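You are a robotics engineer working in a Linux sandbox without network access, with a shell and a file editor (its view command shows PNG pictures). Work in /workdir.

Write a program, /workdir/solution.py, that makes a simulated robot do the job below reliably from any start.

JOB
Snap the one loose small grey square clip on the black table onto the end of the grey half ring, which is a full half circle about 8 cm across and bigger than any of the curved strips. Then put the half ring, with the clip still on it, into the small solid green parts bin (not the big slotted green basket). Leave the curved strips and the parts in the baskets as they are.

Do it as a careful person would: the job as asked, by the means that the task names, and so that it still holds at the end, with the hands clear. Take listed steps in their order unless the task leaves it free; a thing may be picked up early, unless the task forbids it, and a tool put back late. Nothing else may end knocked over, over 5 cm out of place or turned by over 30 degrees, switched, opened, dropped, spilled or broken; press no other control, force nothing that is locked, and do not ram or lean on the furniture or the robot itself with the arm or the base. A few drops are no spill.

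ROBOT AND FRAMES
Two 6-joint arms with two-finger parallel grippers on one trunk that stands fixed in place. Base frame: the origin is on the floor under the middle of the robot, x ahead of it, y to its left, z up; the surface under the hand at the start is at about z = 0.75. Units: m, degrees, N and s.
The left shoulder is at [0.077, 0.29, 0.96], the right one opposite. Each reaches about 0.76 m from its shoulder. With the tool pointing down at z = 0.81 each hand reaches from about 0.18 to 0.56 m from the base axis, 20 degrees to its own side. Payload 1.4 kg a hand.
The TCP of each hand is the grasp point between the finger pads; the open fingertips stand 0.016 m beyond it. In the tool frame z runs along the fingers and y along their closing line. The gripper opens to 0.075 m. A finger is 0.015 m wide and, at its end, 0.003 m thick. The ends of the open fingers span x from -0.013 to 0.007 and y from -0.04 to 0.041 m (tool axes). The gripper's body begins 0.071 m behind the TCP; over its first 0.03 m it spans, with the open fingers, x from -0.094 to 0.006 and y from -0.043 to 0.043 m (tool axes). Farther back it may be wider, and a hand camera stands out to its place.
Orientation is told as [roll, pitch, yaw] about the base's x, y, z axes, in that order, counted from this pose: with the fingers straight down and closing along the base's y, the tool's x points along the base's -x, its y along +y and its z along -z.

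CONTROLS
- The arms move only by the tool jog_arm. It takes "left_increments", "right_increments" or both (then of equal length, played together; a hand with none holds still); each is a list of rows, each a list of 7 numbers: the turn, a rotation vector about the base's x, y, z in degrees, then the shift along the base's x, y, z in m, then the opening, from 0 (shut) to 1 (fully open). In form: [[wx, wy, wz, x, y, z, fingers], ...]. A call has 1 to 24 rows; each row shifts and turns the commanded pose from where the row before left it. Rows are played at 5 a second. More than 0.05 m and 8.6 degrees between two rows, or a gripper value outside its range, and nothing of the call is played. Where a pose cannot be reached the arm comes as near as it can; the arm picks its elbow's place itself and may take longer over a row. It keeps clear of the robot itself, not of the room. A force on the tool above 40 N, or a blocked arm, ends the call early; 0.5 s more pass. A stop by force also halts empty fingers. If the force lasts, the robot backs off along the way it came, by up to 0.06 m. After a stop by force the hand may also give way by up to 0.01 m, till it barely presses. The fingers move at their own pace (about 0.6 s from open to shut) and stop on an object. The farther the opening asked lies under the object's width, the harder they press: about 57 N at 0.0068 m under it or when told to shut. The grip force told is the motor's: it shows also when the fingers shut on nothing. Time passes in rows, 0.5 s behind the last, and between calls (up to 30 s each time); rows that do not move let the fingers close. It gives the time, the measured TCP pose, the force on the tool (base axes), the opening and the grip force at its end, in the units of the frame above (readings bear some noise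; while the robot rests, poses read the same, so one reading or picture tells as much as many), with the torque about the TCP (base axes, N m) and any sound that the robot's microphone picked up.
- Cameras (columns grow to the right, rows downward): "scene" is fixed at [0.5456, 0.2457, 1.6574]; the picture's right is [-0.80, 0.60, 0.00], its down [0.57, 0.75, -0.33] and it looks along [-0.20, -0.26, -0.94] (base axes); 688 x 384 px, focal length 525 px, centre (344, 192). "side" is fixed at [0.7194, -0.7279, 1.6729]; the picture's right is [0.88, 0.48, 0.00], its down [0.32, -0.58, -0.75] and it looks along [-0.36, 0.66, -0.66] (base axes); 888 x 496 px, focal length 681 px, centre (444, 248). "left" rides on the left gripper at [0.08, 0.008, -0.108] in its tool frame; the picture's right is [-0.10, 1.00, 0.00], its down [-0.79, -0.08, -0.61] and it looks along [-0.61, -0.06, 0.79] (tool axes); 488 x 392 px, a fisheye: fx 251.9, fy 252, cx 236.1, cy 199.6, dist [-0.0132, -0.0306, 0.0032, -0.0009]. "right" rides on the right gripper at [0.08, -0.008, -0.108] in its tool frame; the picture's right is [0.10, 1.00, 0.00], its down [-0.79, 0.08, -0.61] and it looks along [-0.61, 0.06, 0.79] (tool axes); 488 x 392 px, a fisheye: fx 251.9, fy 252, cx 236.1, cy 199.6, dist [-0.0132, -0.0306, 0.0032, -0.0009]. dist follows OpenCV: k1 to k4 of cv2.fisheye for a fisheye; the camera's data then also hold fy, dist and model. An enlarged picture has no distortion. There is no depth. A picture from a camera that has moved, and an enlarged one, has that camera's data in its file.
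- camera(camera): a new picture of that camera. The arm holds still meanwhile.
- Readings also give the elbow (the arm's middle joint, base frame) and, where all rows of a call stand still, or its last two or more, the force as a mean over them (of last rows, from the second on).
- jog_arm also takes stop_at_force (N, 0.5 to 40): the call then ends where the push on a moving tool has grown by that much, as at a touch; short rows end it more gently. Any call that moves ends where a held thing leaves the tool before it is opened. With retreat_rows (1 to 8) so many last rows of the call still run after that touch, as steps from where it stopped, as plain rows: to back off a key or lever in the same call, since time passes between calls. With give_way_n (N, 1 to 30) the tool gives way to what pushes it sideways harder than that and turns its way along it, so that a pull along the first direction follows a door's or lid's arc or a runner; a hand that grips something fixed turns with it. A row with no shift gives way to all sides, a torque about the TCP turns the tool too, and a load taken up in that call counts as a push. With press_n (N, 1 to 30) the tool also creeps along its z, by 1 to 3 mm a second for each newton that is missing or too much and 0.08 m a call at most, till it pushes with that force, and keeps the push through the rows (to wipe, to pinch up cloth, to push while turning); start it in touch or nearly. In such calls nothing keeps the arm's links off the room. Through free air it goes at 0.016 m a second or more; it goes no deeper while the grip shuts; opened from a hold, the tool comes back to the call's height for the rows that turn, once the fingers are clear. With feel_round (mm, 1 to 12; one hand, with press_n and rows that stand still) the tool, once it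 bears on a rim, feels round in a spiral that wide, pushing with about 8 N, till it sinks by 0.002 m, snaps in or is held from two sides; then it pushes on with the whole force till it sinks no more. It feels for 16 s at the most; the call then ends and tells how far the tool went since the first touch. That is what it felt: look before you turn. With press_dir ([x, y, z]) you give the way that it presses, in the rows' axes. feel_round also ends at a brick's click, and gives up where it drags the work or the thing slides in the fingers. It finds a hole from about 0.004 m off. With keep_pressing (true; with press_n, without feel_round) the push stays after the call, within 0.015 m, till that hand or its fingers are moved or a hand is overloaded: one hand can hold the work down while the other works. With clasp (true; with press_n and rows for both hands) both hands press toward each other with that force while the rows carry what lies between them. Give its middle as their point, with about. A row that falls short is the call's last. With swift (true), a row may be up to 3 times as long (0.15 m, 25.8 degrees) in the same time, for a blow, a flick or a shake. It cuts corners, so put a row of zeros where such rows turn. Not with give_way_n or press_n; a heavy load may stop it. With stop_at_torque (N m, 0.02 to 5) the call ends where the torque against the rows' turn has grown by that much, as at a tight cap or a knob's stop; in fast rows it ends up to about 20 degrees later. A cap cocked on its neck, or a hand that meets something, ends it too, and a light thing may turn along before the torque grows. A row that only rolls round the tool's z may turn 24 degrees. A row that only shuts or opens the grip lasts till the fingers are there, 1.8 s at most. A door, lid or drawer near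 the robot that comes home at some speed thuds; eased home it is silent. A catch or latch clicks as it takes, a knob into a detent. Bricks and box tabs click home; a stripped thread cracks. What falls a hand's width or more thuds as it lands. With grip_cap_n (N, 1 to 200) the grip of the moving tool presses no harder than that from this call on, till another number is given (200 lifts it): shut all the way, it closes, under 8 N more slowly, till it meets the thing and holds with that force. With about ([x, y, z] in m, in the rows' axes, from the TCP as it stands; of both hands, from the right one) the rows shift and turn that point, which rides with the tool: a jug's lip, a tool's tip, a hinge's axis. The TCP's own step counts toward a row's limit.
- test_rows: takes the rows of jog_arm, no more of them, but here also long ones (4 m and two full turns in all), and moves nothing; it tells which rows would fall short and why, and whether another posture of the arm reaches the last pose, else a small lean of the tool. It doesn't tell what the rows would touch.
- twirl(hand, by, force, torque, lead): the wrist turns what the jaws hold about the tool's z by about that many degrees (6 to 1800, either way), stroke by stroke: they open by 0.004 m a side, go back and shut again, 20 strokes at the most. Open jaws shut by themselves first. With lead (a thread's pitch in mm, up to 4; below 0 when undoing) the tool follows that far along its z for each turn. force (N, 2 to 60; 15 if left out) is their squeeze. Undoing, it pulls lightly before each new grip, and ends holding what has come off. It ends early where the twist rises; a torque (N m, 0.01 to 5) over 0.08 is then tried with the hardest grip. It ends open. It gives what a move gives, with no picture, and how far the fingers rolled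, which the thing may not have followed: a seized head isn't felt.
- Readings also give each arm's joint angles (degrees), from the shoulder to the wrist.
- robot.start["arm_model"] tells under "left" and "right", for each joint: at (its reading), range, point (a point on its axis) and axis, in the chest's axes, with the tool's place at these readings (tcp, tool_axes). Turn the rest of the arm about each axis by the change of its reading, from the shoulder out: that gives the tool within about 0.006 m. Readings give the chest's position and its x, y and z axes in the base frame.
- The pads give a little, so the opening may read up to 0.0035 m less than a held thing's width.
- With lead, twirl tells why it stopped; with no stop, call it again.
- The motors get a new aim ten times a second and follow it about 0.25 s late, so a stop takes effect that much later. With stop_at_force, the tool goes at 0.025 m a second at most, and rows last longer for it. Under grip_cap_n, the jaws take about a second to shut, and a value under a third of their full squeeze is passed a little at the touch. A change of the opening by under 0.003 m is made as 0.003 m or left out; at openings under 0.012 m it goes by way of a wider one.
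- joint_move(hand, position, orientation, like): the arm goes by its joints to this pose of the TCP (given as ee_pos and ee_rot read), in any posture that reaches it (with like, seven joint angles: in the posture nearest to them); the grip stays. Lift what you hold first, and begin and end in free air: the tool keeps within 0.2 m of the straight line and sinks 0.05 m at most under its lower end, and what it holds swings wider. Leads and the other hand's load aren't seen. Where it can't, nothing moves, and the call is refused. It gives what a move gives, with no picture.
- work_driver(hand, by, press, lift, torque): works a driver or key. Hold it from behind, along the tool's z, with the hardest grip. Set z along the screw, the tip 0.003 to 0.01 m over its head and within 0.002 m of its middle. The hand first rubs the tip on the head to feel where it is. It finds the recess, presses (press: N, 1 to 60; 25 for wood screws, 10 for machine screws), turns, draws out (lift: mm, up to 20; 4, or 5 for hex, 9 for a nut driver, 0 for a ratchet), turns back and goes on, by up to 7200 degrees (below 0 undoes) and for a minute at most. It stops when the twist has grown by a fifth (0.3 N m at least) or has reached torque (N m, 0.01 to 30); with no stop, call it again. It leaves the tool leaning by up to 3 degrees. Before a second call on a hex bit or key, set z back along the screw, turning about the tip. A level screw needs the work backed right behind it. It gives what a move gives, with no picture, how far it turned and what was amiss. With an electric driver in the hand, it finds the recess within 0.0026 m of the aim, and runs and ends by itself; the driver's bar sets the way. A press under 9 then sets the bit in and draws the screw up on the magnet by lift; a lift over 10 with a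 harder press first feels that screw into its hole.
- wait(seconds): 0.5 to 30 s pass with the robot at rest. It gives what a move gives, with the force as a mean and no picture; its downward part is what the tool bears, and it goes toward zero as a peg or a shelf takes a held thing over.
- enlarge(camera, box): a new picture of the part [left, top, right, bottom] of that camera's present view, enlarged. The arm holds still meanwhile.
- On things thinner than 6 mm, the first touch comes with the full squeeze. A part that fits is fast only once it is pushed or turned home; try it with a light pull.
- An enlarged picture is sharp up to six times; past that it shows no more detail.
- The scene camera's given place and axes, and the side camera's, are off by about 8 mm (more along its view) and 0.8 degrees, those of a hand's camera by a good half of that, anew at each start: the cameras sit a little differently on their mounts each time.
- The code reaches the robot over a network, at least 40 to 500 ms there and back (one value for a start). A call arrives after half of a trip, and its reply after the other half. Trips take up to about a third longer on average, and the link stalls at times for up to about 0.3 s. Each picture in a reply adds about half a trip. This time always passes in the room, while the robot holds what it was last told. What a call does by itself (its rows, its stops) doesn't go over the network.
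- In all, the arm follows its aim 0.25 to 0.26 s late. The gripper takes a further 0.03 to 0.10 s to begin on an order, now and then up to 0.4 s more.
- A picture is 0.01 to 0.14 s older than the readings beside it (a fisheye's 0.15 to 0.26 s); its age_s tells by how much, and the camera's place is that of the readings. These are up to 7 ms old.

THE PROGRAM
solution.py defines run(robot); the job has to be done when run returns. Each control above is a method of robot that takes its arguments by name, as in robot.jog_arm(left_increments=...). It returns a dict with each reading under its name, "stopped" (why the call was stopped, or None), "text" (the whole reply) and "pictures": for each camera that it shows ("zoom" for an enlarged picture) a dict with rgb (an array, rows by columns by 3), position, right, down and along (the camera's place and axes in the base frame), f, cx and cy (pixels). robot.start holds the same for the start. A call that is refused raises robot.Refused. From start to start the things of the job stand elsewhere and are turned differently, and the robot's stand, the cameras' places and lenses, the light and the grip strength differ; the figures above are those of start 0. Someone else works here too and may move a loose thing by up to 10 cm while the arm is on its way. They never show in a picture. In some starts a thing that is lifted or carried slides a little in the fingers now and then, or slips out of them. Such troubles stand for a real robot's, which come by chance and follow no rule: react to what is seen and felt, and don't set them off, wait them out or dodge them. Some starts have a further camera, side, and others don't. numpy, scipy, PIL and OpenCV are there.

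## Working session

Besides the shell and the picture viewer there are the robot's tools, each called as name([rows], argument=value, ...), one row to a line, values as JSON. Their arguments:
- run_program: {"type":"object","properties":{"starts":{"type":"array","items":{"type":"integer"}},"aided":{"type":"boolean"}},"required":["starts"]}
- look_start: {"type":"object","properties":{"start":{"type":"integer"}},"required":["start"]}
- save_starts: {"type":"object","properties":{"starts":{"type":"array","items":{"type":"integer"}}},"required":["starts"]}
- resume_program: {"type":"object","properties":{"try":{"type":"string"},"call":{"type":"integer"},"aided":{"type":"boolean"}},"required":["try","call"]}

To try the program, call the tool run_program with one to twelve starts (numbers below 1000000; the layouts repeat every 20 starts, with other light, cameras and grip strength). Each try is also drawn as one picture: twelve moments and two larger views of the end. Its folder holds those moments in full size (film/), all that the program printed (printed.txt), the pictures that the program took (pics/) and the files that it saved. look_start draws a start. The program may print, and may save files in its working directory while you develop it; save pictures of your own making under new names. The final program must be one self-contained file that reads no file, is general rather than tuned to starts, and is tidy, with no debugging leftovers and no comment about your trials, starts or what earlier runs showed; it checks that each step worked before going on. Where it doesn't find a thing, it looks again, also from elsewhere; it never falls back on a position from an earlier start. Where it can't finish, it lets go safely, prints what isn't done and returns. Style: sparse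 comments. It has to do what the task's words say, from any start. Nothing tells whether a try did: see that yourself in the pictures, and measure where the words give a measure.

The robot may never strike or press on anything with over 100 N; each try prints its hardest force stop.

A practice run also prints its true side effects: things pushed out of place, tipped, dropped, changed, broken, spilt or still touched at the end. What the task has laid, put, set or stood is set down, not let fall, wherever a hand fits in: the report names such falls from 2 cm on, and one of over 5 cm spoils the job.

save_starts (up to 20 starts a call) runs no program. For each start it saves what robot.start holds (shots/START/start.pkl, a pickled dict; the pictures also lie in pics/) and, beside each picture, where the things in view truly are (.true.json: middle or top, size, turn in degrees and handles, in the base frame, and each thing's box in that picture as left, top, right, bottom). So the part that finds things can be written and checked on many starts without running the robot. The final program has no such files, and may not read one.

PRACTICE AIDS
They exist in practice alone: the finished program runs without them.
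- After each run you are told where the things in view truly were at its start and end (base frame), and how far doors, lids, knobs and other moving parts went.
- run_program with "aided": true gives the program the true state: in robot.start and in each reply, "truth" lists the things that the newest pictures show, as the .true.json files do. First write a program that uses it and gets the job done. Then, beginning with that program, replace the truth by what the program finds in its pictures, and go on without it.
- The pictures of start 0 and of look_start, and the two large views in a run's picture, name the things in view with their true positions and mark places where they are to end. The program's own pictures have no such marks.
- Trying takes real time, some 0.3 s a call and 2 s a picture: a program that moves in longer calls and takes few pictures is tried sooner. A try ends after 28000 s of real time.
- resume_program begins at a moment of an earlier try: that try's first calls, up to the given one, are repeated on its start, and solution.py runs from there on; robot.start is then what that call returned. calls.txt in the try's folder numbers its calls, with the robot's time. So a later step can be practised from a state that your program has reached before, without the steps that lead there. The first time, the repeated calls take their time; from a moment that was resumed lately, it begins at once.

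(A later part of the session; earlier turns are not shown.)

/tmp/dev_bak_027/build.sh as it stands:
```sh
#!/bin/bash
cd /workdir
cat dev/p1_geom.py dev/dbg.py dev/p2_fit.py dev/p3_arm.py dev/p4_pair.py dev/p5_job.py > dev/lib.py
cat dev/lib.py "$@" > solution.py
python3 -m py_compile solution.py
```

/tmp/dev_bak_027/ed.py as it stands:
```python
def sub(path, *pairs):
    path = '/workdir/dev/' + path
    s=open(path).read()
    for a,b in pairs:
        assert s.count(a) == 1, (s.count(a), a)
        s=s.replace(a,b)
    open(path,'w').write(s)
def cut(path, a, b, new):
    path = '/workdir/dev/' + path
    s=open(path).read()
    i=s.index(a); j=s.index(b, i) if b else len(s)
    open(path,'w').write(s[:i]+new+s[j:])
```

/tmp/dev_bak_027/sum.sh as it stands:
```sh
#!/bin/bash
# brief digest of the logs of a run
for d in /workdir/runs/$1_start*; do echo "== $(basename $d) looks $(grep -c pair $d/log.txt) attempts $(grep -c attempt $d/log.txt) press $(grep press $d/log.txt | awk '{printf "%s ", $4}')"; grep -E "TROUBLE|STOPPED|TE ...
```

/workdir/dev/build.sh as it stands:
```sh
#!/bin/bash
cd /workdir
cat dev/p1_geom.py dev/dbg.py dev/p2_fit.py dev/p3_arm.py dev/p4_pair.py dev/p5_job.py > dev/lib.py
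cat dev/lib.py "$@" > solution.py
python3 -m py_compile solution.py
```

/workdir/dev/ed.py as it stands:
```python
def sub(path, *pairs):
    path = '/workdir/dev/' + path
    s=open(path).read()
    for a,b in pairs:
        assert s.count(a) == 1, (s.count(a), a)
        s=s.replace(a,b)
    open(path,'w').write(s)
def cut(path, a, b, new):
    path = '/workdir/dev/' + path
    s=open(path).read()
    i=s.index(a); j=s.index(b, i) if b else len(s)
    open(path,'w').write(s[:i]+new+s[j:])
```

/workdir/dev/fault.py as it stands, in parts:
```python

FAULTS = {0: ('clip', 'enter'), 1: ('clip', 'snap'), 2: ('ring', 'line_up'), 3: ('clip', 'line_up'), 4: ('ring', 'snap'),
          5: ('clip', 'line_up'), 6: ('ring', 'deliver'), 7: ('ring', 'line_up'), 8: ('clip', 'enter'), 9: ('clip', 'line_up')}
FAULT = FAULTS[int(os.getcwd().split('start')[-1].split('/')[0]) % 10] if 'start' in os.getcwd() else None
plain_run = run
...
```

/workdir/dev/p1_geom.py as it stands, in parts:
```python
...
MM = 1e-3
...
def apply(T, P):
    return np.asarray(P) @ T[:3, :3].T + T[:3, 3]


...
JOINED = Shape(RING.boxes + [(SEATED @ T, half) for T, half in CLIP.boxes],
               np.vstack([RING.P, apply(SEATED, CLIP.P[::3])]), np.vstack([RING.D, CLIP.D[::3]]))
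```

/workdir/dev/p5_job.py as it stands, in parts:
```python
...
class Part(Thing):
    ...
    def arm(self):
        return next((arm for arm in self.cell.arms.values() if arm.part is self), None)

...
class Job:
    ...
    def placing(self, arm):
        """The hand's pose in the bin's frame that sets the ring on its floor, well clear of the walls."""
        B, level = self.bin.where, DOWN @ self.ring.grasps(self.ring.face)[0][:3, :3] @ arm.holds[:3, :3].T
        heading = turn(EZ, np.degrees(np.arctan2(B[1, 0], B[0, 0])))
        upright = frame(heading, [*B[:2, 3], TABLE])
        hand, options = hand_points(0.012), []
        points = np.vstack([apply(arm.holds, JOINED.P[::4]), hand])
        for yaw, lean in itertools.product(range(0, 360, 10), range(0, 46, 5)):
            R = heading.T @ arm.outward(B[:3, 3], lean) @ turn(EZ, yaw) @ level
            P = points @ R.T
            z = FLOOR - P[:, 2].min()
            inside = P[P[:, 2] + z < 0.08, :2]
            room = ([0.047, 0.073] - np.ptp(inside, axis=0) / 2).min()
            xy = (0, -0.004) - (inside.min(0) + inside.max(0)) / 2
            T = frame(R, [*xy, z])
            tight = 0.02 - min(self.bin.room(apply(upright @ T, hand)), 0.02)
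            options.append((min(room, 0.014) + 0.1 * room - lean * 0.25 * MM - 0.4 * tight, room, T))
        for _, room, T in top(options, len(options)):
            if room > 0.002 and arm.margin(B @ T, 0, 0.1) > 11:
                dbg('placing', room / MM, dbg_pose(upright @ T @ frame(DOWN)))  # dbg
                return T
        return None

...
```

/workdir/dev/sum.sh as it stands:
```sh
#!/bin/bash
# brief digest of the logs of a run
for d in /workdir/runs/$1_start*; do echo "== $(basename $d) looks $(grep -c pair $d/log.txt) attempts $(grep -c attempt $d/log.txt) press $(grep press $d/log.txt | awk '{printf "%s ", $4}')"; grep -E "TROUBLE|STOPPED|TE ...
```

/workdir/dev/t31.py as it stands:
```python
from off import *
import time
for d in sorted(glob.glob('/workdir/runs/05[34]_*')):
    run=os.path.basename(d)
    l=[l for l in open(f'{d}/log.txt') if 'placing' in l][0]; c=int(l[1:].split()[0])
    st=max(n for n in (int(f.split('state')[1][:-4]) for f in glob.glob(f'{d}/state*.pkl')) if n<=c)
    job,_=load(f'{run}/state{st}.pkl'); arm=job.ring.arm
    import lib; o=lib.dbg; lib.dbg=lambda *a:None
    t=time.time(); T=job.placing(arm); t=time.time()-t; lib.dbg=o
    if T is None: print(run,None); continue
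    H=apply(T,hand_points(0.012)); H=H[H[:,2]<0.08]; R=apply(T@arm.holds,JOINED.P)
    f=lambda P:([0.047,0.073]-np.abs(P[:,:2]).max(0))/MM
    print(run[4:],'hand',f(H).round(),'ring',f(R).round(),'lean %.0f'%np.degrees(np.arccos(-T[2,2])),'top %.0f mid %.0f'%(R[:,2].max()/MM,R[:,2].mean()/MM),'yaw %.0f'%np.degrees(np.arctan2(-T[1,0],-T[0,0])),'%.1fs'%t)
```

```bash
cd /workdir/dev; python3 - <<'E'
from ed import *
sub('p5_job.py', ('''            options.append((min(room, 0.014) + 0.1 * room - lean * 0.25 * MM - 0.4 * tight, room, T))
''','''            fall = apply(T @ arm.holds, JOINED.P.mean(0))[2]
            options.append((min(room, 0.012) + 0.1 * room - 0.5 * fall - 0.1 * MM * lean - 0.4 * tight, room, T))
'''))
E
./build.sh; python3 t31.py
```

```text
start38 hand [11. 26.] ring [11. 33.] lean 5 top 23 mid 15 yaw -82 0.3s
start39 hand [ 9. 29.] ring [ 9. 21.] lean 1 top 21 mid 14 yaw 95 0.4s
start40 hand [14. 23.] ring [14. 31.] lean 10 top 25 mid 17 yaw -93 0.1s
start41 hand [11. 27.] ring [11. 35.] lean 7 top 24 mid 15 yaw -81 0.8s
start42 hand [10. 35.] ring [10. 27.] lean 10 top 30 mid 19 yaw 108 0.1s
start43 hand [13. 39.] ring [13. 31.] lean 11 top 22 mid 15 yaw 92 0.1s
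start44 hand [12. 26.] ring [14. 34.] lean 6 top 22 mid 14 yaw -84 0.1s
start45 hand [11. 37.] ring [13. 29.] lean 11 top 30 mid 19 yaw 110 0.1s
start46 hand [10. 29.] ring [12. 21.] lean 4 top 21 mid 14 yaw 103 0.5s
start47 hand [10. 29.] ring [10. 37.] lean 11 top 28 mid 19 yaw -15 0.6s
start53 hand [12. 32.] ring [15. 24.] lean 6 top 22 mid 15 yaw 99 0.2s
start59 hand [10. 31.] ring [10. 23.] lean 2 top 21 mid 14 yaw 97 0.5s
start48 hand [15. 25.] ring [15. 33.] lean 11 top 23 mid 16 yaw -90 0.1s
start49 hand [13. 39.] ring [13. 31.] lean 11 top 22 mid 14 yaw 93 0.3s
start50 hand [ 9. 21.] ring [ 9. 29.] lean 1 top 21 mid 14 yaw -84 0.8s
start51 hand [12. 31.] ring [13. 39.] lean 16 top 33 mid 23 yaw -22 0.3s
start52 hand [10. 34.] ring [10. 26.] lean 9 top 24 mid 15 yaw 103 0.1s
start54 hand [10. 35.] ring [11. 27.] lean 11 top 29 mid 19 yaw 160 0.1s
start55 hand [ 8. 25.] ring [ 8. 33.] lean 2 top 21 mid 14 yaw -86 0.1s
start56 hand [12. 34.] ring [12. 32.] lean 11 top 30 mid 20 yaw -85 0.6s
start57 hand [12. 26.] ring [11. 34.] lean 11 top 30 mid 20 yaw -19 0.3s
start58 hand [11. 29.] ring [11. 36.] lean 9 top 23 mid 15 yaw -82 0.3s
```

run_program(starts=[75,78,74,79,61,65,66,71])

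```text
start 75: the program ran to its end; ended at 237 s after 167 calls; force stops 0; side effects: none; picture: runs/057_start75/film.png
truly, at the start (base frame, m): half ring middle [0.402, 0.025, 0.754], turned -103.0 degrees; green spare bin middle [0.521, 0.279, 0.787], turned 26.0 degrees; grey clip middle [0.377, -0.12, 0.752], turned -90.0 degrees; counter key middle [0.429, -0.24, 0.808], slid to -0.0 (shut 0.0, open 0.006); tally counter middle [0.425, -0.24, 0.773], turned -90.0 degrees; reset knob middle [0.427, -0.269, 0.78], turned to -0.0 degrees (shut 0.0, open 360.0)
truly, at the end (base frame, m): half ring middle [0.512, 0.286, 0.759], turned 48.0 degrees; green spare bin middle [0.521, 0.279, 0.787], turned 26.0 degrees; counter key middle [0.429, -0.24, 0.808], slid to -0.0 (shut 0.0, open 0.006); reset knob middle [0.427, -0.269, 0.78], turned to -0.0 degrees (shut 0.0, open 360.0); tally counter middle [0.425, -0.24, 0.773], turned -90.0 degrees; grey clip middle [0.544, 0.305, 0.762], turned 41.0 degrees; parts scale tare button middle [0.414, -0.473, 0.769], slid to -0.0 (shut 0.0, open 0.002); parts scale middle [0.5, -0.418, 0.759], turned -90.0 degrees; small screwdriver middle [0.666, -0.185, 0.757], turned -140.0 degrees
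truly, parts that move: counter key slides from 0 (shut) to 6 (open) mm: -0 at the start, -0 to -0 on the way, -0 at the end; reset knob turns from 0 (shut) to 360 (open) degrees: -0 at the start, -0 to -0 on the way, -0 at the end; parts scale tare button slides from 0 (shut) to 2 (open) mm: -0 at the start, -0 to -0 on the way, -0 at the end
Done: the half ring lies in the bin with the clip on its end.

start 78: the program ran to its end; ended at 227 s after 195 calls; force stops 0; side effects: none; picture: runs/057_start78/film.png
truly, at the start (base frame, m): half ring middle [0.452, -0.025, 0.754], turned -103.0 degrees; green spare bin middle [0.534, 0.212, 0.787], turned 130.0 degrees; grey clip middle [0.427, -0.17, 0.752], turned -90.0 degrees; counter key middle [0.479, -0.29, 0.808], slid to -0.0 (shut 0.0, open 0.006); tally counter middle [0.475, -0.29, 0.773], turned -90.0 degrees; reset knob middle [0.477, -0.319, 0.78], turned to -0.0 degrees (shut 0.0, open 360.0)
truly, at the end (base frame, m): half ring middle [0.513, 0.215, 0.759], turned 59.0 degrees; green spare bin middle [0.534, 0.212, 0.787], turned 130.0 degrees; counter key middle [0.479, -0.29, 0.808], slid to -0.0 (shut 0.0, open 0.006); tally counter middle [0.475, -0.29, 0.773], turned -90.0 degrees; reset knob middle [0.477, -0.319, 0.78], turned to -0.0 degrees (shut 0.0, open 360.0); grey clip middle [0.541, 0.24, 0.762], turned 49.0 degrees; parts scale tare button middle [0.464, -0.523, 0.769], slid to -0.0 (shut 0.0, open 0.002); parts scale middle [0.55, -0.468, 0.759], turned -90.0 degrees
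truly, parts that move: counter key slides from 0 (shut) to 6 (open) mm: -0 at the start, -0 to -0 on the way, -0 at the end; reset knob turns from 0 (shut) to 360 (open) degrees: -0 at the start, -0 to -0 on the way, -0 at the end; parts scale tare button slides from 0 (shut) to 2 (open) mm: -0 at the start, -0 to -0 on the way, -0 at the end
Done: the half ring lies in the bin with the clip on its end.

start 74: the program ran to its end; ended at 189 s after 161 calls; force stops 0; side effects: none; picture: runs/057_start74/film.png
truly, at the start (base frame, m): half ring middle [0.452, -0.025, 0.754], turned -103.0 degrees; green spare bin middle [0.522, 0.203, 0.787], turned -129.0 degrees; grey clip middle [0.427, -0.17, 0.752], turned -90.0 degrees; counter key middle [0.479, -0.29, 0.808], slid to -0.0 (shut 0.0, open 0.006); tally counter middle [0.475, -0.29, 0.773], turned -90.0 degrees; reset knob middle [0.477, -0.319, 0.78], turned to -0.0 degrees (shut 0.0, open 360.0)
truly, at the end (base frame, m): half ring middle [0.539, 0.134, 0.759], turned 50.0 degrees; green spare bin middle [0.556, 0.134, 0.787], turned -129.0 degrees; counter key middle [0.479, -0.29, 0.808], slid to -0.0 (shut 0.0, open 0.006); tally counter middle [0.475, -0.29, 0.773], turned -90.0 degrees; reset knob middle [0.477, -0.319, 0.78], turned to -0.0 degrees (shut 0.0, open 360.0); grey clip middle [0.571, 0.155, 0.762], turned 43.0 degrees; parts scale tare button middle [0.464, -0.523, 0.769], slid to -0.0 (shut 0.0, open 0.002); parts scale middle [0.55, -0.468, 0.759], turned -90.0 degrees
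truly, parts that move: counter key slides from 0 (shut) to 6 (open) mm: -0 at the start, -0 to -0 on the way, -0 at the end; reset knob turns from 0 (shut) to 360 (open) degrees: -0 at the start, -0 to -0 on the way, -0 at the end; parts scale tare button slides from 0 (shut) to 2 (open) mm: -0 at the start, -0 to -0 on the way, -0 at the end
Done: the half ring lies in the bin with the clip on its end.

start 79: the program ran to its end; ended at 239 s after 186 calls; force stops 0; side effects: none; picture: runs/057_start79/film.png
truly, at the start (base frame, m): half ring middle [0.402, -0.025, 0.754], turned -103.0 degrees; green spare bin middle [0.479, 0.263, 0.787], turned -84.0 degrees; grey clip middle [0.377, -0.17, 0.752], turned -90.0 degrees; counter key middle [0.429, -0.29, 0.808], slid to -0.0 (shut 0.0, open 0.006); tally counter middle [0.425, -0.29, 0.773], turned -90.0 degrees; reset knob middle [0.427, -0.319, 0.78], turned to -0.0 degrees (shut 0.0, open 360.0)
truly, at the end (base frame, m): half ring middle [0.46, 0.256, 0.759], turned 116.0 degrees; green spare bin middle [0.479, 0.263, 0.787], turned -84.0 degrees; counter key middle [0.429, -0.29, 0.808], slid to -0.0 (shut 0.0, open 0.006); tally counter middle [0.425, -0.29, 0.773], turned -90.0 degrees; reset knob middle [0.427, -0.319, 0.78], turned to -0.0 degrees (shut 0.0, open 360.0); grey clip middle [0.454, 0.294, 0.762], turned 106.0 degrees; parts scale tare button middle [0.414, -0.523, 0.769], slid to -0.0 (shut 0.0, open 0.002); parts scale middle [0.5, -0.468, 0.759], turned -90.0 degrees; small screwdriver middle [0.666, -0.235, 0.757], turned -140.0 degrees
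truly, parts that move: counter key slides from 0 (shut) to 6 (open) mm: -0 at the start, -0 to -0 on the way, -0 at the end; reset knob turns from 0 (shut) to 360 (open) degrees: -0 at the start, -0 to -0 on the way, -0 at the end; parts scale tare button slides from 0 (shut) to 2 (open) mm: -0 at the start, -0 to -0 on the way, -0 at the end
Done: the half ring lies in the bin with the clip on its end.

start 61: the program ran to its end; ended at 198 s after 164 calls; force stops 0; side effects: none; picture: runs/057_start61/film.png
truly, at the start (base frame, m): half ring middle [0.402, 0.025, 0.754], turned -103.0 degrees; green spare bin middle [0.489, 0.311, 0.787], turned 112.0 degrees; grey clip middle [0.377, -0.12, 0.752], turned -90.0 degrees; counter key middle [0.429, -0.24, 0.808], slid to -0.0 (shut 0.0, open 0.006); tally counter middle [0.425, -0.24, 0.773], turned -90.0 degrees; reset knob middle [0.427, -0.269, 0.78], turned to -0.0 degrees (shut 0.0, open 360.0)
truly, at the end (base frame, m): half ring middle [0.478, 0.32, 0.759], turned 49.0 degrees; green spare bin middle [0.489, 0.311, 0.787], turned 112.0 degrees; counter key middle [0.429, -0.24, 0.808], slid to -0.0 (shut 0.0, open 0.006); reset knob middle [0.427, -0.269, 0.78], turned to -0.0 degrees (shut 0.0, open 360.0); tally counter middle [0.425, -0.24, 0.773], turned -90.0 degrees; grey clip middle [0.51, 0.34, 0.762], turned 41.0 degrees; parts scale tare button middle [0.414, -0.473, 0.769], slid to -0.0 (shut 0.0, open 0.002); parts scale middle [0.5, -0.418, 0.759], turned -90.0 degrees; small screwdriver middle [0.666, -0.185, 0.757], turned -140.0 degrees
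truly, parts that move: counter key slides from 0 (shut) to 6 (open) mm: -0 at the start, -0 to -0 on the way, -0 at the end; reset knob turns from 0 (shut) to 360 (open) degrees: -0 at the start, -0 to -0 on the way, -0 at the end; parts scale tare button slides from 0 (shut) to 2 (open) mm: -0 at the start, -0 to -0 on the way, -0 at the end
Done: the half ring lies in the bin with the clip on its end.

start 65: the program ran to its end; ended at 170 s after 150 calls; force stops 0; side effects: none; picture: runs/057_start65/film.png
truly, at the start (base frame, m): half ring middle [0.402, -0.025, 0.754], turned -103.0 degrees; green spare bin middle [0.575, 0.211, 0.787], turned -93.0 degrees; grey clip middle [0.377, -0.17, 0.752], turned -90.0 degrees; counter key middle [0.429, -0.29, 0.808], slid to -0.0 (shut 0.0, open 0.006); tally counter middle [0.425, -0.29, 0.773], turned -90.0 degrees; reset knob middle [0.427, -0.319, 0.78], turned to -0.0 degrees (shut 0.0, open 360.0)
truly, at the end (base frame, m): half ring middle [0.569, 0.227, 0.759], turned 32.0 degrees; green spare bin middle [0.575, 0.211, 0.787], turned -93.0 degrees; counter key middle [0.429, -0.29, 0.808], slid to -0.0 (shut 0.0, open 0.006); tally counter middle [0.425, -0.29, 0.773], turned -90.0 degrees; reset knob middle [0.427, -0.319, 0.78], turned to -0.0 degrees (shut 0.0, open 360.0); parts scale tare button middle [0.414, -0.523, 0.769], slid to -0.0 (shut 0.0, open 0.002); parts scale middle [0.5, -0.468, 0.759], turned -90.0 degrees; grey clip middle [0.605, 0.237, 0.762], turned 27.0 degrees; small screwdriver middle [0.666, -0.235, 0.757], turned -140.0 degrees
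truly, parts that move: counter key slides from 0 (shut) to 6 (open) mm: -0 at the start, -0 to -0 on the way, -0 at the end; reset knob turns from 0 (shut) to 360 (open) degrees: -0 at the start, -0 to -0 on the way, -0 at the end; parts scale tare button slides from 0 (shut) to 2 (open) mm: -0 at the start, -0 to -0 on the way, -0 at the end
Done: the half ring lies in the bin with the clip on its end.

start 66: the program ran to its end; ended at 189 s after 170 calls; force stops 0; side effects: none; picture: runs/057_start66/film.png
truly, at the start (base frame, m): half ring middle [0.402, -0.025, 0.754], turned -103.0 degrees; green spare bin middle [0.476, 0.268, 0.787], turned -62.0 degrees; grey clip middle [0.377, -0.17, 0.752], turned -90.0 degrees; counter key middle [0.429, -0.29, 0.808], slid to -0.0 (shut 0.0, open 0.006); tally counter middle [0.425, -0.29, 0.773], turned -90.0 degrees; reset knob middle [0.427, -0.319, 0.78], turned to -0.0 degrees (shut 0.0, open 360.0)
truly, at the end (base frame, m): half ring middle [0.456, 0.275, 0.759], turned 59.0 degrees; green spare bin middle [0.476, 0.268, 0.787], turned -62.0 degrees; counter key middle [0.429, -0.29, 0.808], slid to -0.0 (shut 0.0, open 0.006); tally counter middle [0.425, -0.29, 0.773], turned -90.0 degrees; reset knob middle [0.427, -0.319, 0.78], turned to -0.0 degrees (shut 0.0, open 360.0); grey clip middle [0.484, 0.3, 0.762], turned 46.0 degrees; parts scale tare button middle [0.414, -0.523, 0.769], slid to -0.0 (shut 0.0, open 0.002); parts scale middle [0.5, -0.468, 0.759], turned -90.0 degrees; small screwdriver middle [0.666, -0.235, 0.757], turned -140.0 degrees
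truly, parts that move: counter key slides from 0 (shut) to 6 (open) mm: -0 at the start, -0 to -0 on the way, -0 at the end; reset knob turns from 0 (shut) to 360 (open) degrees: -0 at the start, -0 to -0 on the way, -0 at the end; parts scale tare button slides from 0 (shut) to 2 (open) mm: -0 at the start, -0 to -0 on the way, -0 at the end
Done: the half ring lies in the bin with the clip on its end.

start 71: the program ran to its end; ended at 198 s after 180 calls; force stops 0; side effects: none; picture: runs/057_start71/film.png
truly, at the start (base frame, m): half ring middle [0.402, -0.075, 0.754], turned -103.0 degrees; green spare bin middle [0.548, 0.183, 0.787], turned 67.0 degrees; grey clip middle [0.377, -0.22, 0.752], turned -90.0 degrees; counter key middle [0.429, -0.34, 0.808], slid to -0.0 (shut 0.0, open 0.006); tally counter middle [0.425, -0.34, 0.773], turned -90.0 degrees; reset knob middle [0.427, -0.369, 0.78], turned to -0.0 degrees (shut 0.0, open 360.0)
truly, at the end (base frame, m): half ring middle [0.535, 0.187, 0.759], turned 104.0 degrees; green spare bin middle [0.548, 0.183, 0.787], turned 67.0 degrees; counter key middle [0.429, -0.34, 0.808], slid to -0.0 (shut 0.0, open 0.006); tally counter middle [0.425, -0.34, 0.773], turned -90.0 degrees; reset knob middle [0.427, -0.369, 0.78], turned to -0.0 degrees (shut 0.0, open 360.0); grey clip middle [0.537, 0.224, 0.762], turned 93.0 degrees; parts scale middle [0.5, -0.518, 0.759], turned -90.0 degrees; parts scale tare button middle [0.414, -0.573, 0.769], slid to -0.0 (shut 0.0, open 0.002); small screwdriver middle [0.666, -0.285, 0.757], turned -140.0 degrees
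truly, parts that move: counter key slides from 0 (shut) to 6 (open) mm: -0 at the start, -0 to -0 on the way, -0 at the end; reset knob turns from 0 (shut) to 360 (open) degrees: -0 at the start, -0 to -0 on the way, -0 at the end; parts scale tare button slides from 0 (shut) to 2 (open) mm: -0 at the start, -0 to -0 on the way, -0 at the end
Done: the half ring lies in the bin with the clip on its end.
```

```bash
cd /workdir; dev/sum.sh 057 | tr '\n' ';'; echo; grep "bin hint\|search bin\|meeting" runs/057_start74/log.txt | cut -c1-110; grep -h "off " runs/057*/log.txt | awk '$NF>0.06' | cut -c1-60; grep -h "search ring" runs/057*/log.txt | awk '{printf "%s ", $6}'; echo; grep -h "sight bin" runs/05[347]*/log.txt | awk '{print $5}' | sort -n | head -8 | tr '\n' ' '; echo; grep "attempt\|pair" runs/057_start78/log.txt | cut -c1-100
```

```text
== 057_start61 looks 14 attempts 2 press 16 ;== 057_start65 looks 9 attempts 1 press 16 ;== 057_start66 looks 17 attempts 1 press 16 ;== 057_start71 looks 9 attempts 1 press 16 ;== 057_start74 looks 10 attempts 1 press 16 ;== 057_start75 looks 10 attempts 1 press 16 ;== 057_start78 looks 20 attempts 3 press 16 ;== 057_start79 looks 18 attempts 2 press 16 ;
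[8 10] bin hint [] [array([0.54, 0.2 ])]
[13 14] search bin 2 0.764 [523.71 198.19 751.68] mm [  -0.43   -3.66 -128.16] deg
[61 72] bin hint [array([0.54, 0.2 ])] [array([0.58, 0.13])]
[67 81] search bin 2 0.68 [555.82 129.6  754.77] mm [   0.43   -2.8  -128.04] deg
[91 107] bin hint [array([0.58, 0.13])] [array([0.58, 0.13])]
[91 107] meeting 0.08
[158 178] search bin 3 0.752 [556.9  127.23 753.96] mm [  -0.64   -3.6  -128.04] deg
[25 34] posts 0 1.0 off 0.172
[22 29] posts 0 1.0 off 0.161
[24 32] posts 0 1.0 off 0.148
[20 30] posts 45 0.1 off 0.128
[21 28] posts 46 0.109 off 0.129
0.215 0.702 0.919 0.662 0.844 0.931 0.597 0.835 0.902 0.693 0.927 0.586 0.934 0.66 0.922 0.669 0.924 0.618 0.931 0.73 
0.294 0.408 0.433 0.44 0.449 0.454 0.461 0.461 
[106 127] pair [0.53 0.81 0.46 0.77] X [ 37.12 -10.59  21.23] mm [-1.09  0.5   0.22] deg 
[106 127] pair [0.54 0.08 0.44 0.77] X [32.83 -2.57 24.59] mm [ 1.1  -1.58  6.58] deg 
[106 127] pair [0.52 0.38 0.43 0.76] X [ 37.5  -11.42  20.18] mm [0.58 2.29 0.41] deg 
[112 134] pair [0.67 0.89 0.52 0.67] X [ 24.04   1.18 -10.8 ] mm [ 0.01  2.89 -0.44] deg 
[118 138] pair [0.64 0.88 0.51 0.67] X [14.11  0.6  -4.89] mm [-0.64  2.04 -0.31] deg 
[121 141] pair [0.68 0.88 0.38 0.62] X [10.97  1.55 -8.29] mm [-0.41  2.04 -0.16] deg 
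[125 141] pair [0.66 0.87 0.4  0.64] X [11.14  1.68 -7.32] mm [ 0.14  2.6  -0.06] deg 
[125 141] pair [0.66 0.09 0.34 0.65] X [ 26.71   9.7  -14.78] mm [-22.84  -3.79  23.26] deg 
[125 141] pair [0.67 0.87 0.4  0.64] X [10.79  1.58 -8.06] mm [-0.37  2.42  0.01] deg 
[128 147] pair [0.65 0.88 0.54 0.64] X [10.05 -0.22 -1.96] mm [-0.47  1.77 -0.33] deg 
[131 150] pair [0.65 0.88 0.52 0.66] X [ 6.85  1.25 -2.01] mm [-0.66  1.56 -1.11] deg 
[131 150] attempt 6.853 1.255 -2.01 error [-1.05 -0.28 -0.35] aside -0.5
[134 153] pair [0.65 0.87 0.51 0.67] X [10.97 -0.3  -2.4 ] mm [-0.34  1.84 -0.37] deg 
[137 156] pair [0.65 0.86 0.57 0.65] X [ 9.98 -1.34 -1.8 ] mm [-0.36  1.81 -0.29] deg 
[140 158] pair [0.65 0.88 0.54 0.61] X [ 8.17 -0.56 -4.22] mm [-0.27  2.15 -0.22] deg 
[143 161] pair [0.64 0.87 0.53 0.65] X [ 9.28 -0.94 -1.52] mm [-0.53  1.81 -0.22] deg 
[146 164] pair [0.64 0.87 0.52 0.66] X [ 6.91  2.35 -0.93] mm [-0.83  1.7  -1.11] deg 
[146 164] attempt 6.912 2.349 -0.932 error [-0.28  0.14 -0.79] aside -0.8
[149 167] pair [0.66 0.87 0.55 0.67] X [10.87  0.2  -0.88] mm [-0.57  1.82 -0.42] deg 
[152 170] pair [0.67 0.87 0.54 0.65] X [ 7.81 -1.24 -3.07] mm [-0.43  1.96 -0.2 ] deg 
[155 173] pair [0.63 0.86 0.47 0.64] X [ 2.78 -0.03  0.38] mm [-0.63  1.78 -0.63] deg 
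[155 173] attempt 2.78 -0.032 0.385 error [1.19 0.14 0.76] aside -1.1
[158 175] pair [0.64 0.84 0.44 0.68] X [-3.88 -0.13  0.2 ] mm [-0.82  1.67 -0.47] deg 
```

```bash
cd /workdir/dev; python3 - <<'E'
from ed import *
cut('fault.py','FAULTS = {','FAULT = FAULTS','''FAULTS = {0: ('clip', 'join'), 1: ('clip', 'line_up'), 2: ('ring', 'join'), 3: ('clip', 'line_up'), 4: ('ring', 'over'),
          5: ('clip', 'enter'), 6: ('ring', 'deliver'), 7: ('ring', 'line_up'), 8: ('clip', 'line_up'), 9: ('clip', 'line_up')}
''')
E
./build.sh dev/fault.py
```

```text
(no output)
```

run_program(starts=[20,21,22,23,24,25,26,27])

```text
start 20: the program ran to its end; ended at 201 s after 178 calls; force stops 0; side effects: none; picture: runs/058_start20/film.png
truly, at the start (base frame, m): half ring middle [0.402, -0.025, 0.754], turned -103.0 degrees; green spare bin middle [0.527, 0.166, 0.787], turned -178.0 degrees; grey clip middle [0.377, -0.17, 0.752], turned -90.0 degrees; counter key middle [0.429, -0.29, 0.808], slid to -0.0 (shut 0.0, open 0.006); tally counter middle [0.425, -0.29, 0.773], turned -90.0 degrees; reset knob middle [0.427, -0.319, 0.78], turned to -0.0 degrees (shut 0.0, open 360.0)
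truly, at the end (base frame, m): half ring middle [0.515, 0.155, 0.759], turned 113.0 degrees; green spare bin middle [0.527, 0.166, 0.787], turned -178.0 degrees; counter key middle [0.429, -0.29, 0.808], slid to -0.0 (shut 0.0, open 0.006); tally counter middle [0.425, -0.29, 0.773], turned -90.0 degrees; reset knob middle [0.427, -0.319, 0.78], turned to -0.0 degrees (shut 0.0, open 360.0); grey clip middle [0.511, 0.192, 0.762], turned 105.0 degrees; parts scale tare button middle [0.414, -0.523, 0.769], slid to -0.0 (shut 0.0, open 0.002); parts scale middle [0.5, -0.468, 0.759], turned -90.0 degrees; small screwdriver middle [0.666, -0.235, 0.757], turned -140.0 degrees
truly, parts that move: counter key slides from 0 (shut) to 6 (open) mm: -0 at the start, -0 to -0 on the way, -0 at the end; reset knob turns from 0 (shut) to 360 (open) degrees: -0 at the start, -0 to -0 on the way, -0 at the end; parts scale tare button slides from 0 (shut) to 2 (open) mm: -0 at the start, -0 to -0 on the way, -0 at the end
FAULT ('clip', 'join')
Trying again: the clip slipped out of the fingers.
Done: the half ring lies in the bin with the clip on its end.

start 21: the program ran to its end; ended at 497 s after 355 calls; force stops 0; side effects: none; picture: runs/058_start21/film.png
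truly, at the start (base frame, m): half ring middle [0.402, 0.025, 0.754], turned -103.0 degrees; green spare bin middle [0.489, 0.311, 0.787], turned 112.0 degrees; grey clip middle [0.377, -0.12, 0.752], turned -90.0 degrees; counter key middle [0.429, -0.24, 0.808], slid to -0.0 (shut 0.0, open 0.006); tally counter middle [0.425, -0.24, 0.773], turned -90.0 degrees; reset knob middle [0.427, -0.269, 0.78], turned to -0.0 degrees (shut 0.0, open 360.0)
truly, at the end (base frame, m): half ring middle [0.475, 0.32, 0.759], turned 49.0 degrees; green spare bin middle [0.489, 0.311, 0.787], turned 112.0 degrees; counter key middle [0.429, -0.24, 0.808], slid to -0.0 (shut 0.0, open 0.006); reset knob middle [0.427, -0.269, 0.78], turned to -0.0 degrees (shut 0.0, open 360.0); tally counter middle [0.425, -0.24, 0.773], turned -90.0 degrees; grey clip middle [0.507, 0.34, 0.762], turned 55.0 degrees; parts scale tare button middle [0.414, -0.473, 0.769], slid to -0.0 (shut 0.0, open 0.002); parts scale middle [0.5, -0.418, 0.759], turned -90.0 degrees; small screwdriver middle [0.666, -0.185, 0.757], turned -140.0 degrees
truly, parts that move: counter key slides from 0 (shut) to 6 (open) mm: -0 at the start, -0 to -0 on the way, -0 at the end; reset knob turns from 0 (shut) to 360 (open) degrees: -0 at the start, -0 to -0 on the way, -0 at the end; parts scale tare button slides from 0 (shut) to 2 (open) mm: -0 at the start, -0 to -0 on the way, -0 at the end
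FAULT ('clip', 'line_up')
Trying again: the clip slipped out of the fingers.
Done: the half ring lies in the bin with the clip on its end.

start 22: the program ran to its end; ended at 215 s after 166 calls; force stops 0; side effects: none; picture: runs/058_start22/film.png
truly, at the start (base frame, m): half ring middle [0.452, 0.025, 0.754], turned -103.0 degrees; green spare bin middle [0.566, 0.245, 0.787], turned -112.0 degrees; grey clip middle [0.427, -0.12, 0.752], turned -90.0 degrees; counter key middle [0.479, -0.24, 0.808], slid to -0.0 (shut 0.0, open 0.006); tally counter middle [0.475, -0.24, 0.773], turned -90.0 degrees; reset knob middle [0.477, -0.269, 0.78], turned to -0.0 degrees (shut 0.0, open 360.0)
truly, at the end (base frame, m): half ring middle [0.559, 0.244, 0.759], turned 60.0 degrees; green spare bin middle [0.566, 0.245, 0.787], turned -112.0 degrees; counter key middle [0.479, -0.24, 0.808], slid to -0.0 (shut 0.0, open 0.006); reset knob middle [0.477, -0.269, 0.78], turned to -0.0 degrees (shut 0.0, open 360.0); tally counter middle [0.475, -0.24, 0.773], turned -90.0 degrees; parts scale tare button middle [0.464, -0.473, 0.769], slid to -0.0 (shut 0.0, open 0.002); grey clip middle [0.587, 0.27, 0.762], turned 67.0 degrees; parts scale middle [0.55, -0.418, 0.759], turned -90.0 degrees
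truly, parts that move: counter key slides from 0 (shut) to 6 (open) mm: -0 at the start, -0 to -0 on the way, -0 at the end; reset knob turns from 0 (shut) to 360 (open) degrees: -0 at the start, -0 to -0 on the way, -0 at the end; parts scale tare button slides from 0 (shut) to 2 (open) mm: -0 at the start, -0 to -0 on the way, -0 at the end
FAULT ('ring', 'join')
Trying again: the ring slipped out of the fingers.
Done: the half ring lies in the bin with the clip on its end.

start 23: the program ran to its end; ended at 618 s after 493 calls; force stops 0; side effects: spare bin was pushed out of place; picture: runs/058_start23/film.png
truly, at the start (base frame, m): half ring middle [0.402, -0.025, 0.754], turned -103.0 degrees; green spare bin middle [0.512, 0.147, 0.787], turned -13.0 degrees; grey clip middle [0.377, -0.17, 0.752], turned -90.0 degrees; counter key middle [0.429, -0.29, 0.808], slid to -0.0 (shut 0.0, open 0.006); tally counter middle [0.425, -0.29, 0.773], turned -90.0 degrees; reset knob middle [0.427, -0.319, 0.78], turned to -0.0 degrees (shut 0.0, open 360.0)
truly, at the end (base frame, m): half ring middle [0.515, 0.098, 0.759], turned 134.0 degrees; green spare bin middle [0.501, 0.091, 0.787], turned -32.0 degrees; counter key middle [0.429, -0.29, 0.808], slid to -0.0 (shut 0.0, open 0.006); tally counter middle [0.425, -0.29, 0.773], turned -90.0 degrees; reset knob middle [0.427, -0.319, 0.78], turned to -0.0 degrees (shut 0.0, open 360.0); grey clip middle [0.498, 0.132, 0.762], turned 128.0 degrees; parts scale tare button middle [0.414, -0.523, 0.769], slid to -0.0 (shut 0.0, open 0.002); parts scale middle [0.5, -0.468, 0.759], turned -90.0 degrees; small screwdriver middle [0.666, -0.235, 0.757], turned -140.0 degrees
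truly, parts that move: counter key slides from 0 (shut) to 6 (open) mm: -0 at the start, -0 to -0 on the way, -0 at the end; reset knob turns from 0 (shut) to 360 (open) degrees: -0 at the start, -0 to -0 on the way, -0 at the end; parts scale tare button slides from 0 (shut) to 2 (open) mm: -0 at the start, -0 to -0 on the way, -0 at the end
FAULT ('clip', 'line_up')
Trying again: the ring is no longer where it was.
Trying again: the clip slipped out of the fingers.
Trying again: the bin is no longer where it was.
Done: the half ring lies in the bin with the clip on its end.

start 24: the program ran to its end; ended at 189 s after 138 calls; force stops 0; side effects: none; picture: runs/058_start24/film.png
truly, at the start (base frame, m): half ring middle [0.402, -0.025, 0.754], turned -103.0 degrees; green spare bin middle [0.544, 0.214, 0.787], turned 130.0 degrees; grey clip middle [0.377, -0.17, 0.752], turned -90.0 degrees; counter key middle [0.429, -0.29, 0.808], slid to -0.0 (shut 0.0, open 0.006); tally counter middle [0.425, -0.29, 0.773], turned -90.0 degrees; reset knob middle [0.427, -0.319, 0.78], turned to -0.0 degrees (shut 0.0, open 360.0)
truly, at the end (base frame, m): half ring middle [0.538, 0.228, 0.759], turned 73.0 degrees; green spare bin middle [0.544, 0.214, 0.787], turned 130.0 degrees; counter key middle [0.429, -0.29, 0.808], slid to -0.0 (shut 0.0, open 0.006); tally counter middle [0.425, -0.29, 0.773], turned -90.0 degrees; reset knob middle [0.427, -0.319, 0.78], turned to -0.0 degrees (shut 0.0, open 360.0); grey clip middle [0.559, 0.26, 0.762], turned 63.0 degrees; parts scale tare button middle [0.414, -0.523, 0.769], slid to -0.0 (shut 0.0, open 0.002); parts scale middle [0.5, -0.468, 0.759], turned -90.0 degrees; small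 screwdriver middle [0.666, -0.235, 0.757], turned -140.0 degrees
truly, parts that move: counter key slides from 0 (shut) to 6 (open) mm: -0 at the start, -0 to -0 on the way, -0 at the end; reset knob turns from 0 (shut) to 360 (open) degrees: -0 at the start, -0 to -0 on the way, -0 at the end; parts scale tare button slides from 0 (shut) to 2 (open) mm: -0 at the start, -0 to -0 on the way, -0 at the end
FAULT ('ring', 'over')
Trying again: the ring slipped out of the fingers.
Done: the half ring lies in the bin with the clip on its end.

start 25: the program ran to its end; ended at 362 s after 300 calls; force stops 0; side effects: none; picture: runs/058_start25/film.png
truly, at the start (base frame, m): half ring middle [0.402, -0.025, 0.754], turned -103.0 degrees; green spare bin middle [0.575, 0.211, 0.787], turned -93.0 degrees; grey clip middle [0.377, -0.17, 0.752], turned -90.0 degrees; counter key middle [0.429, -0.29, 0.808], slid to -0.0 (shut 0.0, open 0.006); tally counter middle [0.425, -0.29, 0.773], turned -90.0 degrees; reset knob middle [0.427, -0.319, 0.78], turned to -0.0 degrees (shut 0.0, open 360.0)
truly, at the end (base frame, m): half ring middle [0.566, 0.225, 0.759], turned 32.0 degrees; green spare bin middle [0.575, 0.211, 0.787], turned -93.0 degrees; counter key middle [0.429, -0.29, 0.808], slid to -0.0 (shut 0.0, open 0.006); tally counter middle [0.425, -0.29, 0.773], turned -90.0 degrees; reset knob middle [0.427, -0.319, 0.78], turned to -0.0 degrees (shut 0.0, open 360.0); parts scale tare button middle [0.414, -0.523, 0.769], slid to -0.0 (shut 0.0, open 0.002); parts scale middle [0.5, -0.468, 0.759], turned -90.0 degrees; grey clip middle [0.603, 0.235, 0.762], turned 22.0 degrees
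truly, parts that move: counter key slides from 0 (shut) to 6 (open) mm: -0 at the start, -0 to -0 on the way, -0 at the end; reset knob turns from 0 (shut) to 360 (open) degrees: -0 at the start, -0 to -0 on the way, -0 at the end; parts scale tare button slides from 0 (shut) to 2 (open) mm: -0 at the start, -0 to -0 on the way, -0 at the end
FAULT ('clip', 'enter')
Trying again: the clip slipped out of the fingers.
Done: the half ring lies in the bin with the clip on its end.

start 26: the program ran to its end; ended at 280 s after 206 calls; force stops 0; side effects: none; picture: runs/058_start26/film.png
truly, at the start (base frame, m): half ring middle [0.402, -0.025, 0.754], turned -103.0 degrees; green spare bin middle [0.476, 0.268, 0.787], turned -62.0 degrees; parts scale tare button middle [0.414, -0.523, 0.769], slid to -0.0 (shut 0.0, open 0.002); counter key middle [0.429, -0.29, 0.808], slid to -0.0 (shut 0.0, open 0.006); reset knob middle [0.427, -0.319, 0.78], turned to -0.0 degrees (shut 0.0, open 360.0); tally counter middle [0.425, -0.29, 0.773], turned -90.0 degrees; parts scale middle [0.5, -0.468, 0.759], turned -90.0 degrees; grey clip middle [0.377, -0.17, 0.752], turned -90.0 degrees
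truly, at the end (base frame, m): half ring middle [0.454, 0.272, 0.759], turned 49.0 degrees; green spare bin middle [0.476, 0.268, 0.787], turned -62.0 degrees; counter key middle [0.429, -0.29, 0.808], slid to -0.0 (shut 0.0, open 0.006); tally counter middle [0.425, -0.29, 0.773], turned -90.0 degrees; reset knob middle [0.427, -0.319, 0.78], turned to -0.0 degrees (shut 0.0, open 360.0); grey clip middle [0.486, 0.292, 0.762], turned 37.0 degrees; parts scale tare button middle [0.414, -0.523, 0.769], slid to -0.0 (shut 0.0, open 0.002); parts scale middle [0.5, -0.468, 0.759], turned -90.0 degrees; small screwdriver middle [0.666, -0.235, 0.757], turned -140.0 degrees
truly, parts that move: parts scale tare button slides from 0 (shut) to 2 (open) mm: -0 at the start, -0 to -0 on the way, -0 at the end; counter key slides from 0 (shut) to 6 (open) mm: -0 at the start, -0 to -0 on the way, -0 at the end; reset knob turns from 0 (shut) to 360 (open) degrees: -0 at the start, -0 to -0 on the way, -0 at the end
FAULT ('ring', 'deliver')
Trying again: the ring slipped out of the fingers.
Done: the half ring lies in the bin with the clip on its end.

start 27: the program ran to its end; ended at 585 s after 376 calls; force stops 0; side effects: half ring on the floor; picture: runs/058_start27/film.png
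truly, at the start (base frame, m): half ring middle [0.452, -0.075, 0.754], turned -103.0 degrees; green spare bin middle [0.539, 0.219, 0.787], turned 53.0 degrees; grey clip middle [0.427, -0.22, 0.752], turned -90.0 degrees; counter key middle [0.479, -0.34, 0.808], slid to -0.0 (shut 0.0, open 0.006); tally counter middle [0.475, -0.34, 0.773], turned -90.0 degrees; reset knob middle [0.477, -0.369, 0.78], turned to -0.0 degrees (shut 0.0, open 360.0)
truly, at the end (base frame, m): half ring middle [0.488, 0.278, 0.004], turned 129.0 degrees; green spare bin middle [0.539, 0.219, 0.787], turned 53.0 degrees; counter key middle [0.479, -0.34, 0.808], slid to -0.0 (shut 0.0, open 0.006); tally counter middle [0.475, -0.34, 0.773], turned -90.0 degrees; reset knob middle [0.477, -0.369, 0.78], turned to -0.0 degrees (shut 0.0, open 360.0); grey clip middle [0.334, -0.01, 0.752], turned -118.0 degrees; parts scale tare button middle [0.464, -0.573, 0.769], slid to -0.0 (shut 0.0, open 0.002); parts scale middle [0.55, -0.518, 0.759], turned -90.0 degrees
truly, parts that move: counter key slides from 0 (shut) to 6 (open) mm: -0 at the start, -0 to -0 on the way, -0 at the end; reset knob turns from 0 (shut) to 360 (open) degrees: -0 at the start, -0 to -0 on the way, -0 at the end; parts scale tare button slides from 0 (shut) to 2 (open) mm: -0 at the start, -0 to -0 on the way, -0 at the end
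FAULT ('ring', 'line_up')
Trying again: the ring slipped out of the fingers.
Trying again: the ring cannot be found.
Trying again: the ring cannot be found.
Giving up: the ring cannot be found.
Not done: the clip is not on the half ring, and the ring is not in the bin.
```

```bash
cd /workdir; ls dev; ls runs | tail -20; cat dev/build.sh dev/final.sh dev/fault.py dev/sum.sh
```

```text
base.py
build.sh
crop.py
dbg.py
e1.py
e2.py
e3.py
e4.py
e5.py
e6.py
e7.py
ed.py
fault.py
final.sh
kin.py
lib.py
mont.py
off.py
p1_geom.py
p2_fit.py
p3_arm.py
p4_pair.py
p5_job.py
r.py
r2.py
sum.sh
t1.py
t10.py
t11.py
t12.py
t13.py
t14.py
t15.py
t16.py
t17.py
t18.py
t19.py
t2.py
t20.py
t21.py
t22.py
t23.py
t24.py
t25.py
t26.py
t27.py
t28.py
t29.py
t3.py
t30.py
t31.py
t32.py
t33.py
t34.py
t4.py
t5.py
t6.py
t7.py
t8.py
t9.py
vis.py
054_start57
054_start58
055_start55
056_start55
057_start61
057_start65
057_start66
057_start71
057_start74
057_start75
057_start78
057_start79
058_start20
058_start21
058_start22
058_start23
058_start24
058_start25
058_start26
058_start27
#!/bin/bash
cd /workdir
cat dev/p1_geom.py dev/dbg.py dev/p2_fit.py dev/p3_arm.py dev/p4_pair.py dev/p5_job.py > dev/lib.py
cat dev/lib.py "$@" > solution.py
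python3 -m py_compile solution.py
#!/bin/bash
cd /workdir
python3 - <<'P'
import re
s=''.join(open(f'dev/{n}.py').read().strip('\n')+'\n\n\n' for n in ('p1_geom','p2_fit','p3_arm','p4_pair','p5_job'))
s=s.replace('    work(job)  # dbg\n\n\ndef work(job):  # dbg\n','')
s=''.join(l for l in s.splitlines(True) if not l.rstrip().endswith('# dbg'))
open('solution.py','w').write(s.rstrip('\n')+'\n')
P
python3 -m py_compile solution.py


FAULTS = {0: ('clip', 'join'), 1: ('clip', 'line_up'), 2: ('ring', 'join'), 3: ('clip', 'line_up'), 4: ('ring', 'over'),
          5: ('clip', 'enter'), 6: ('ring', 'deliver'), 7: ('ring', 'line_up'), 8: ('clip', 'line_up'), 9: ('clip', 'line_up')}
FAULT = FAULTS[int(os.getcwd().split('start')[-1].split('/')[0]) % 10] if 'start' in os.getcwd() else None
plain_run = run


def lose(job, name):
    arm = getattr(job, name).arm
    dbg('TROUBLE injected: lose', name, arm.pose[:3, 3])
    job.cell.robot.jog_arm(**{arm.name + '_increments': [[0] * 6 + [0.35]] * 5 + [[0] * 7] * 5})


def once(cls, method, action):
    plain = getattr(cls, method)
    def wrapped(self, *a):
        if action(self, *a) is not False:
            setattr(cls, method, plain)
        return plain(self, *a)
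    setattr(cls, method, wrapped)


def run(robot):
    what, when = FAULT
    print('FAULT', FAULT)
    if what.startswith('move'):
        def stale(job, part, arm, grasp):
            if part.name != what[5:]:
                return False
            part.where = shift([-0.07, 0.06 * (1 if part.name == 'ring' else -0.3), 0]) @ part.where @ frame(turn(part.up, 20))
            dbg('TROUBLE injected: stale', part.name)
        once(Job, 'pick', stale)
    elif when == 'over':
        once(Bin, 'sight', lambda *a: lose(DBG['job'], what))
    else:
        once(Job if hasattr(Job, when) else Pair, when, lambda *a: lose(DBG['job'], what))
    plain_run(robot)
#!/bin/bash
# brief digest of the logs of a run
for d in /workdir/runs/$1_start*; do echo "== $(basename $d) looks $(grep -c pair $d/log.txt) attempts $(grep -c attempt $d/log.txt) press $(grep press $d/log.txt | awk '{printf "%s ", $4}')"; grep -E "TROUBLE|STOPPED|TEXT|confirm" $d/log.txt | grep -v "heard: snap" | cut -c1-${2:-170}; done
```

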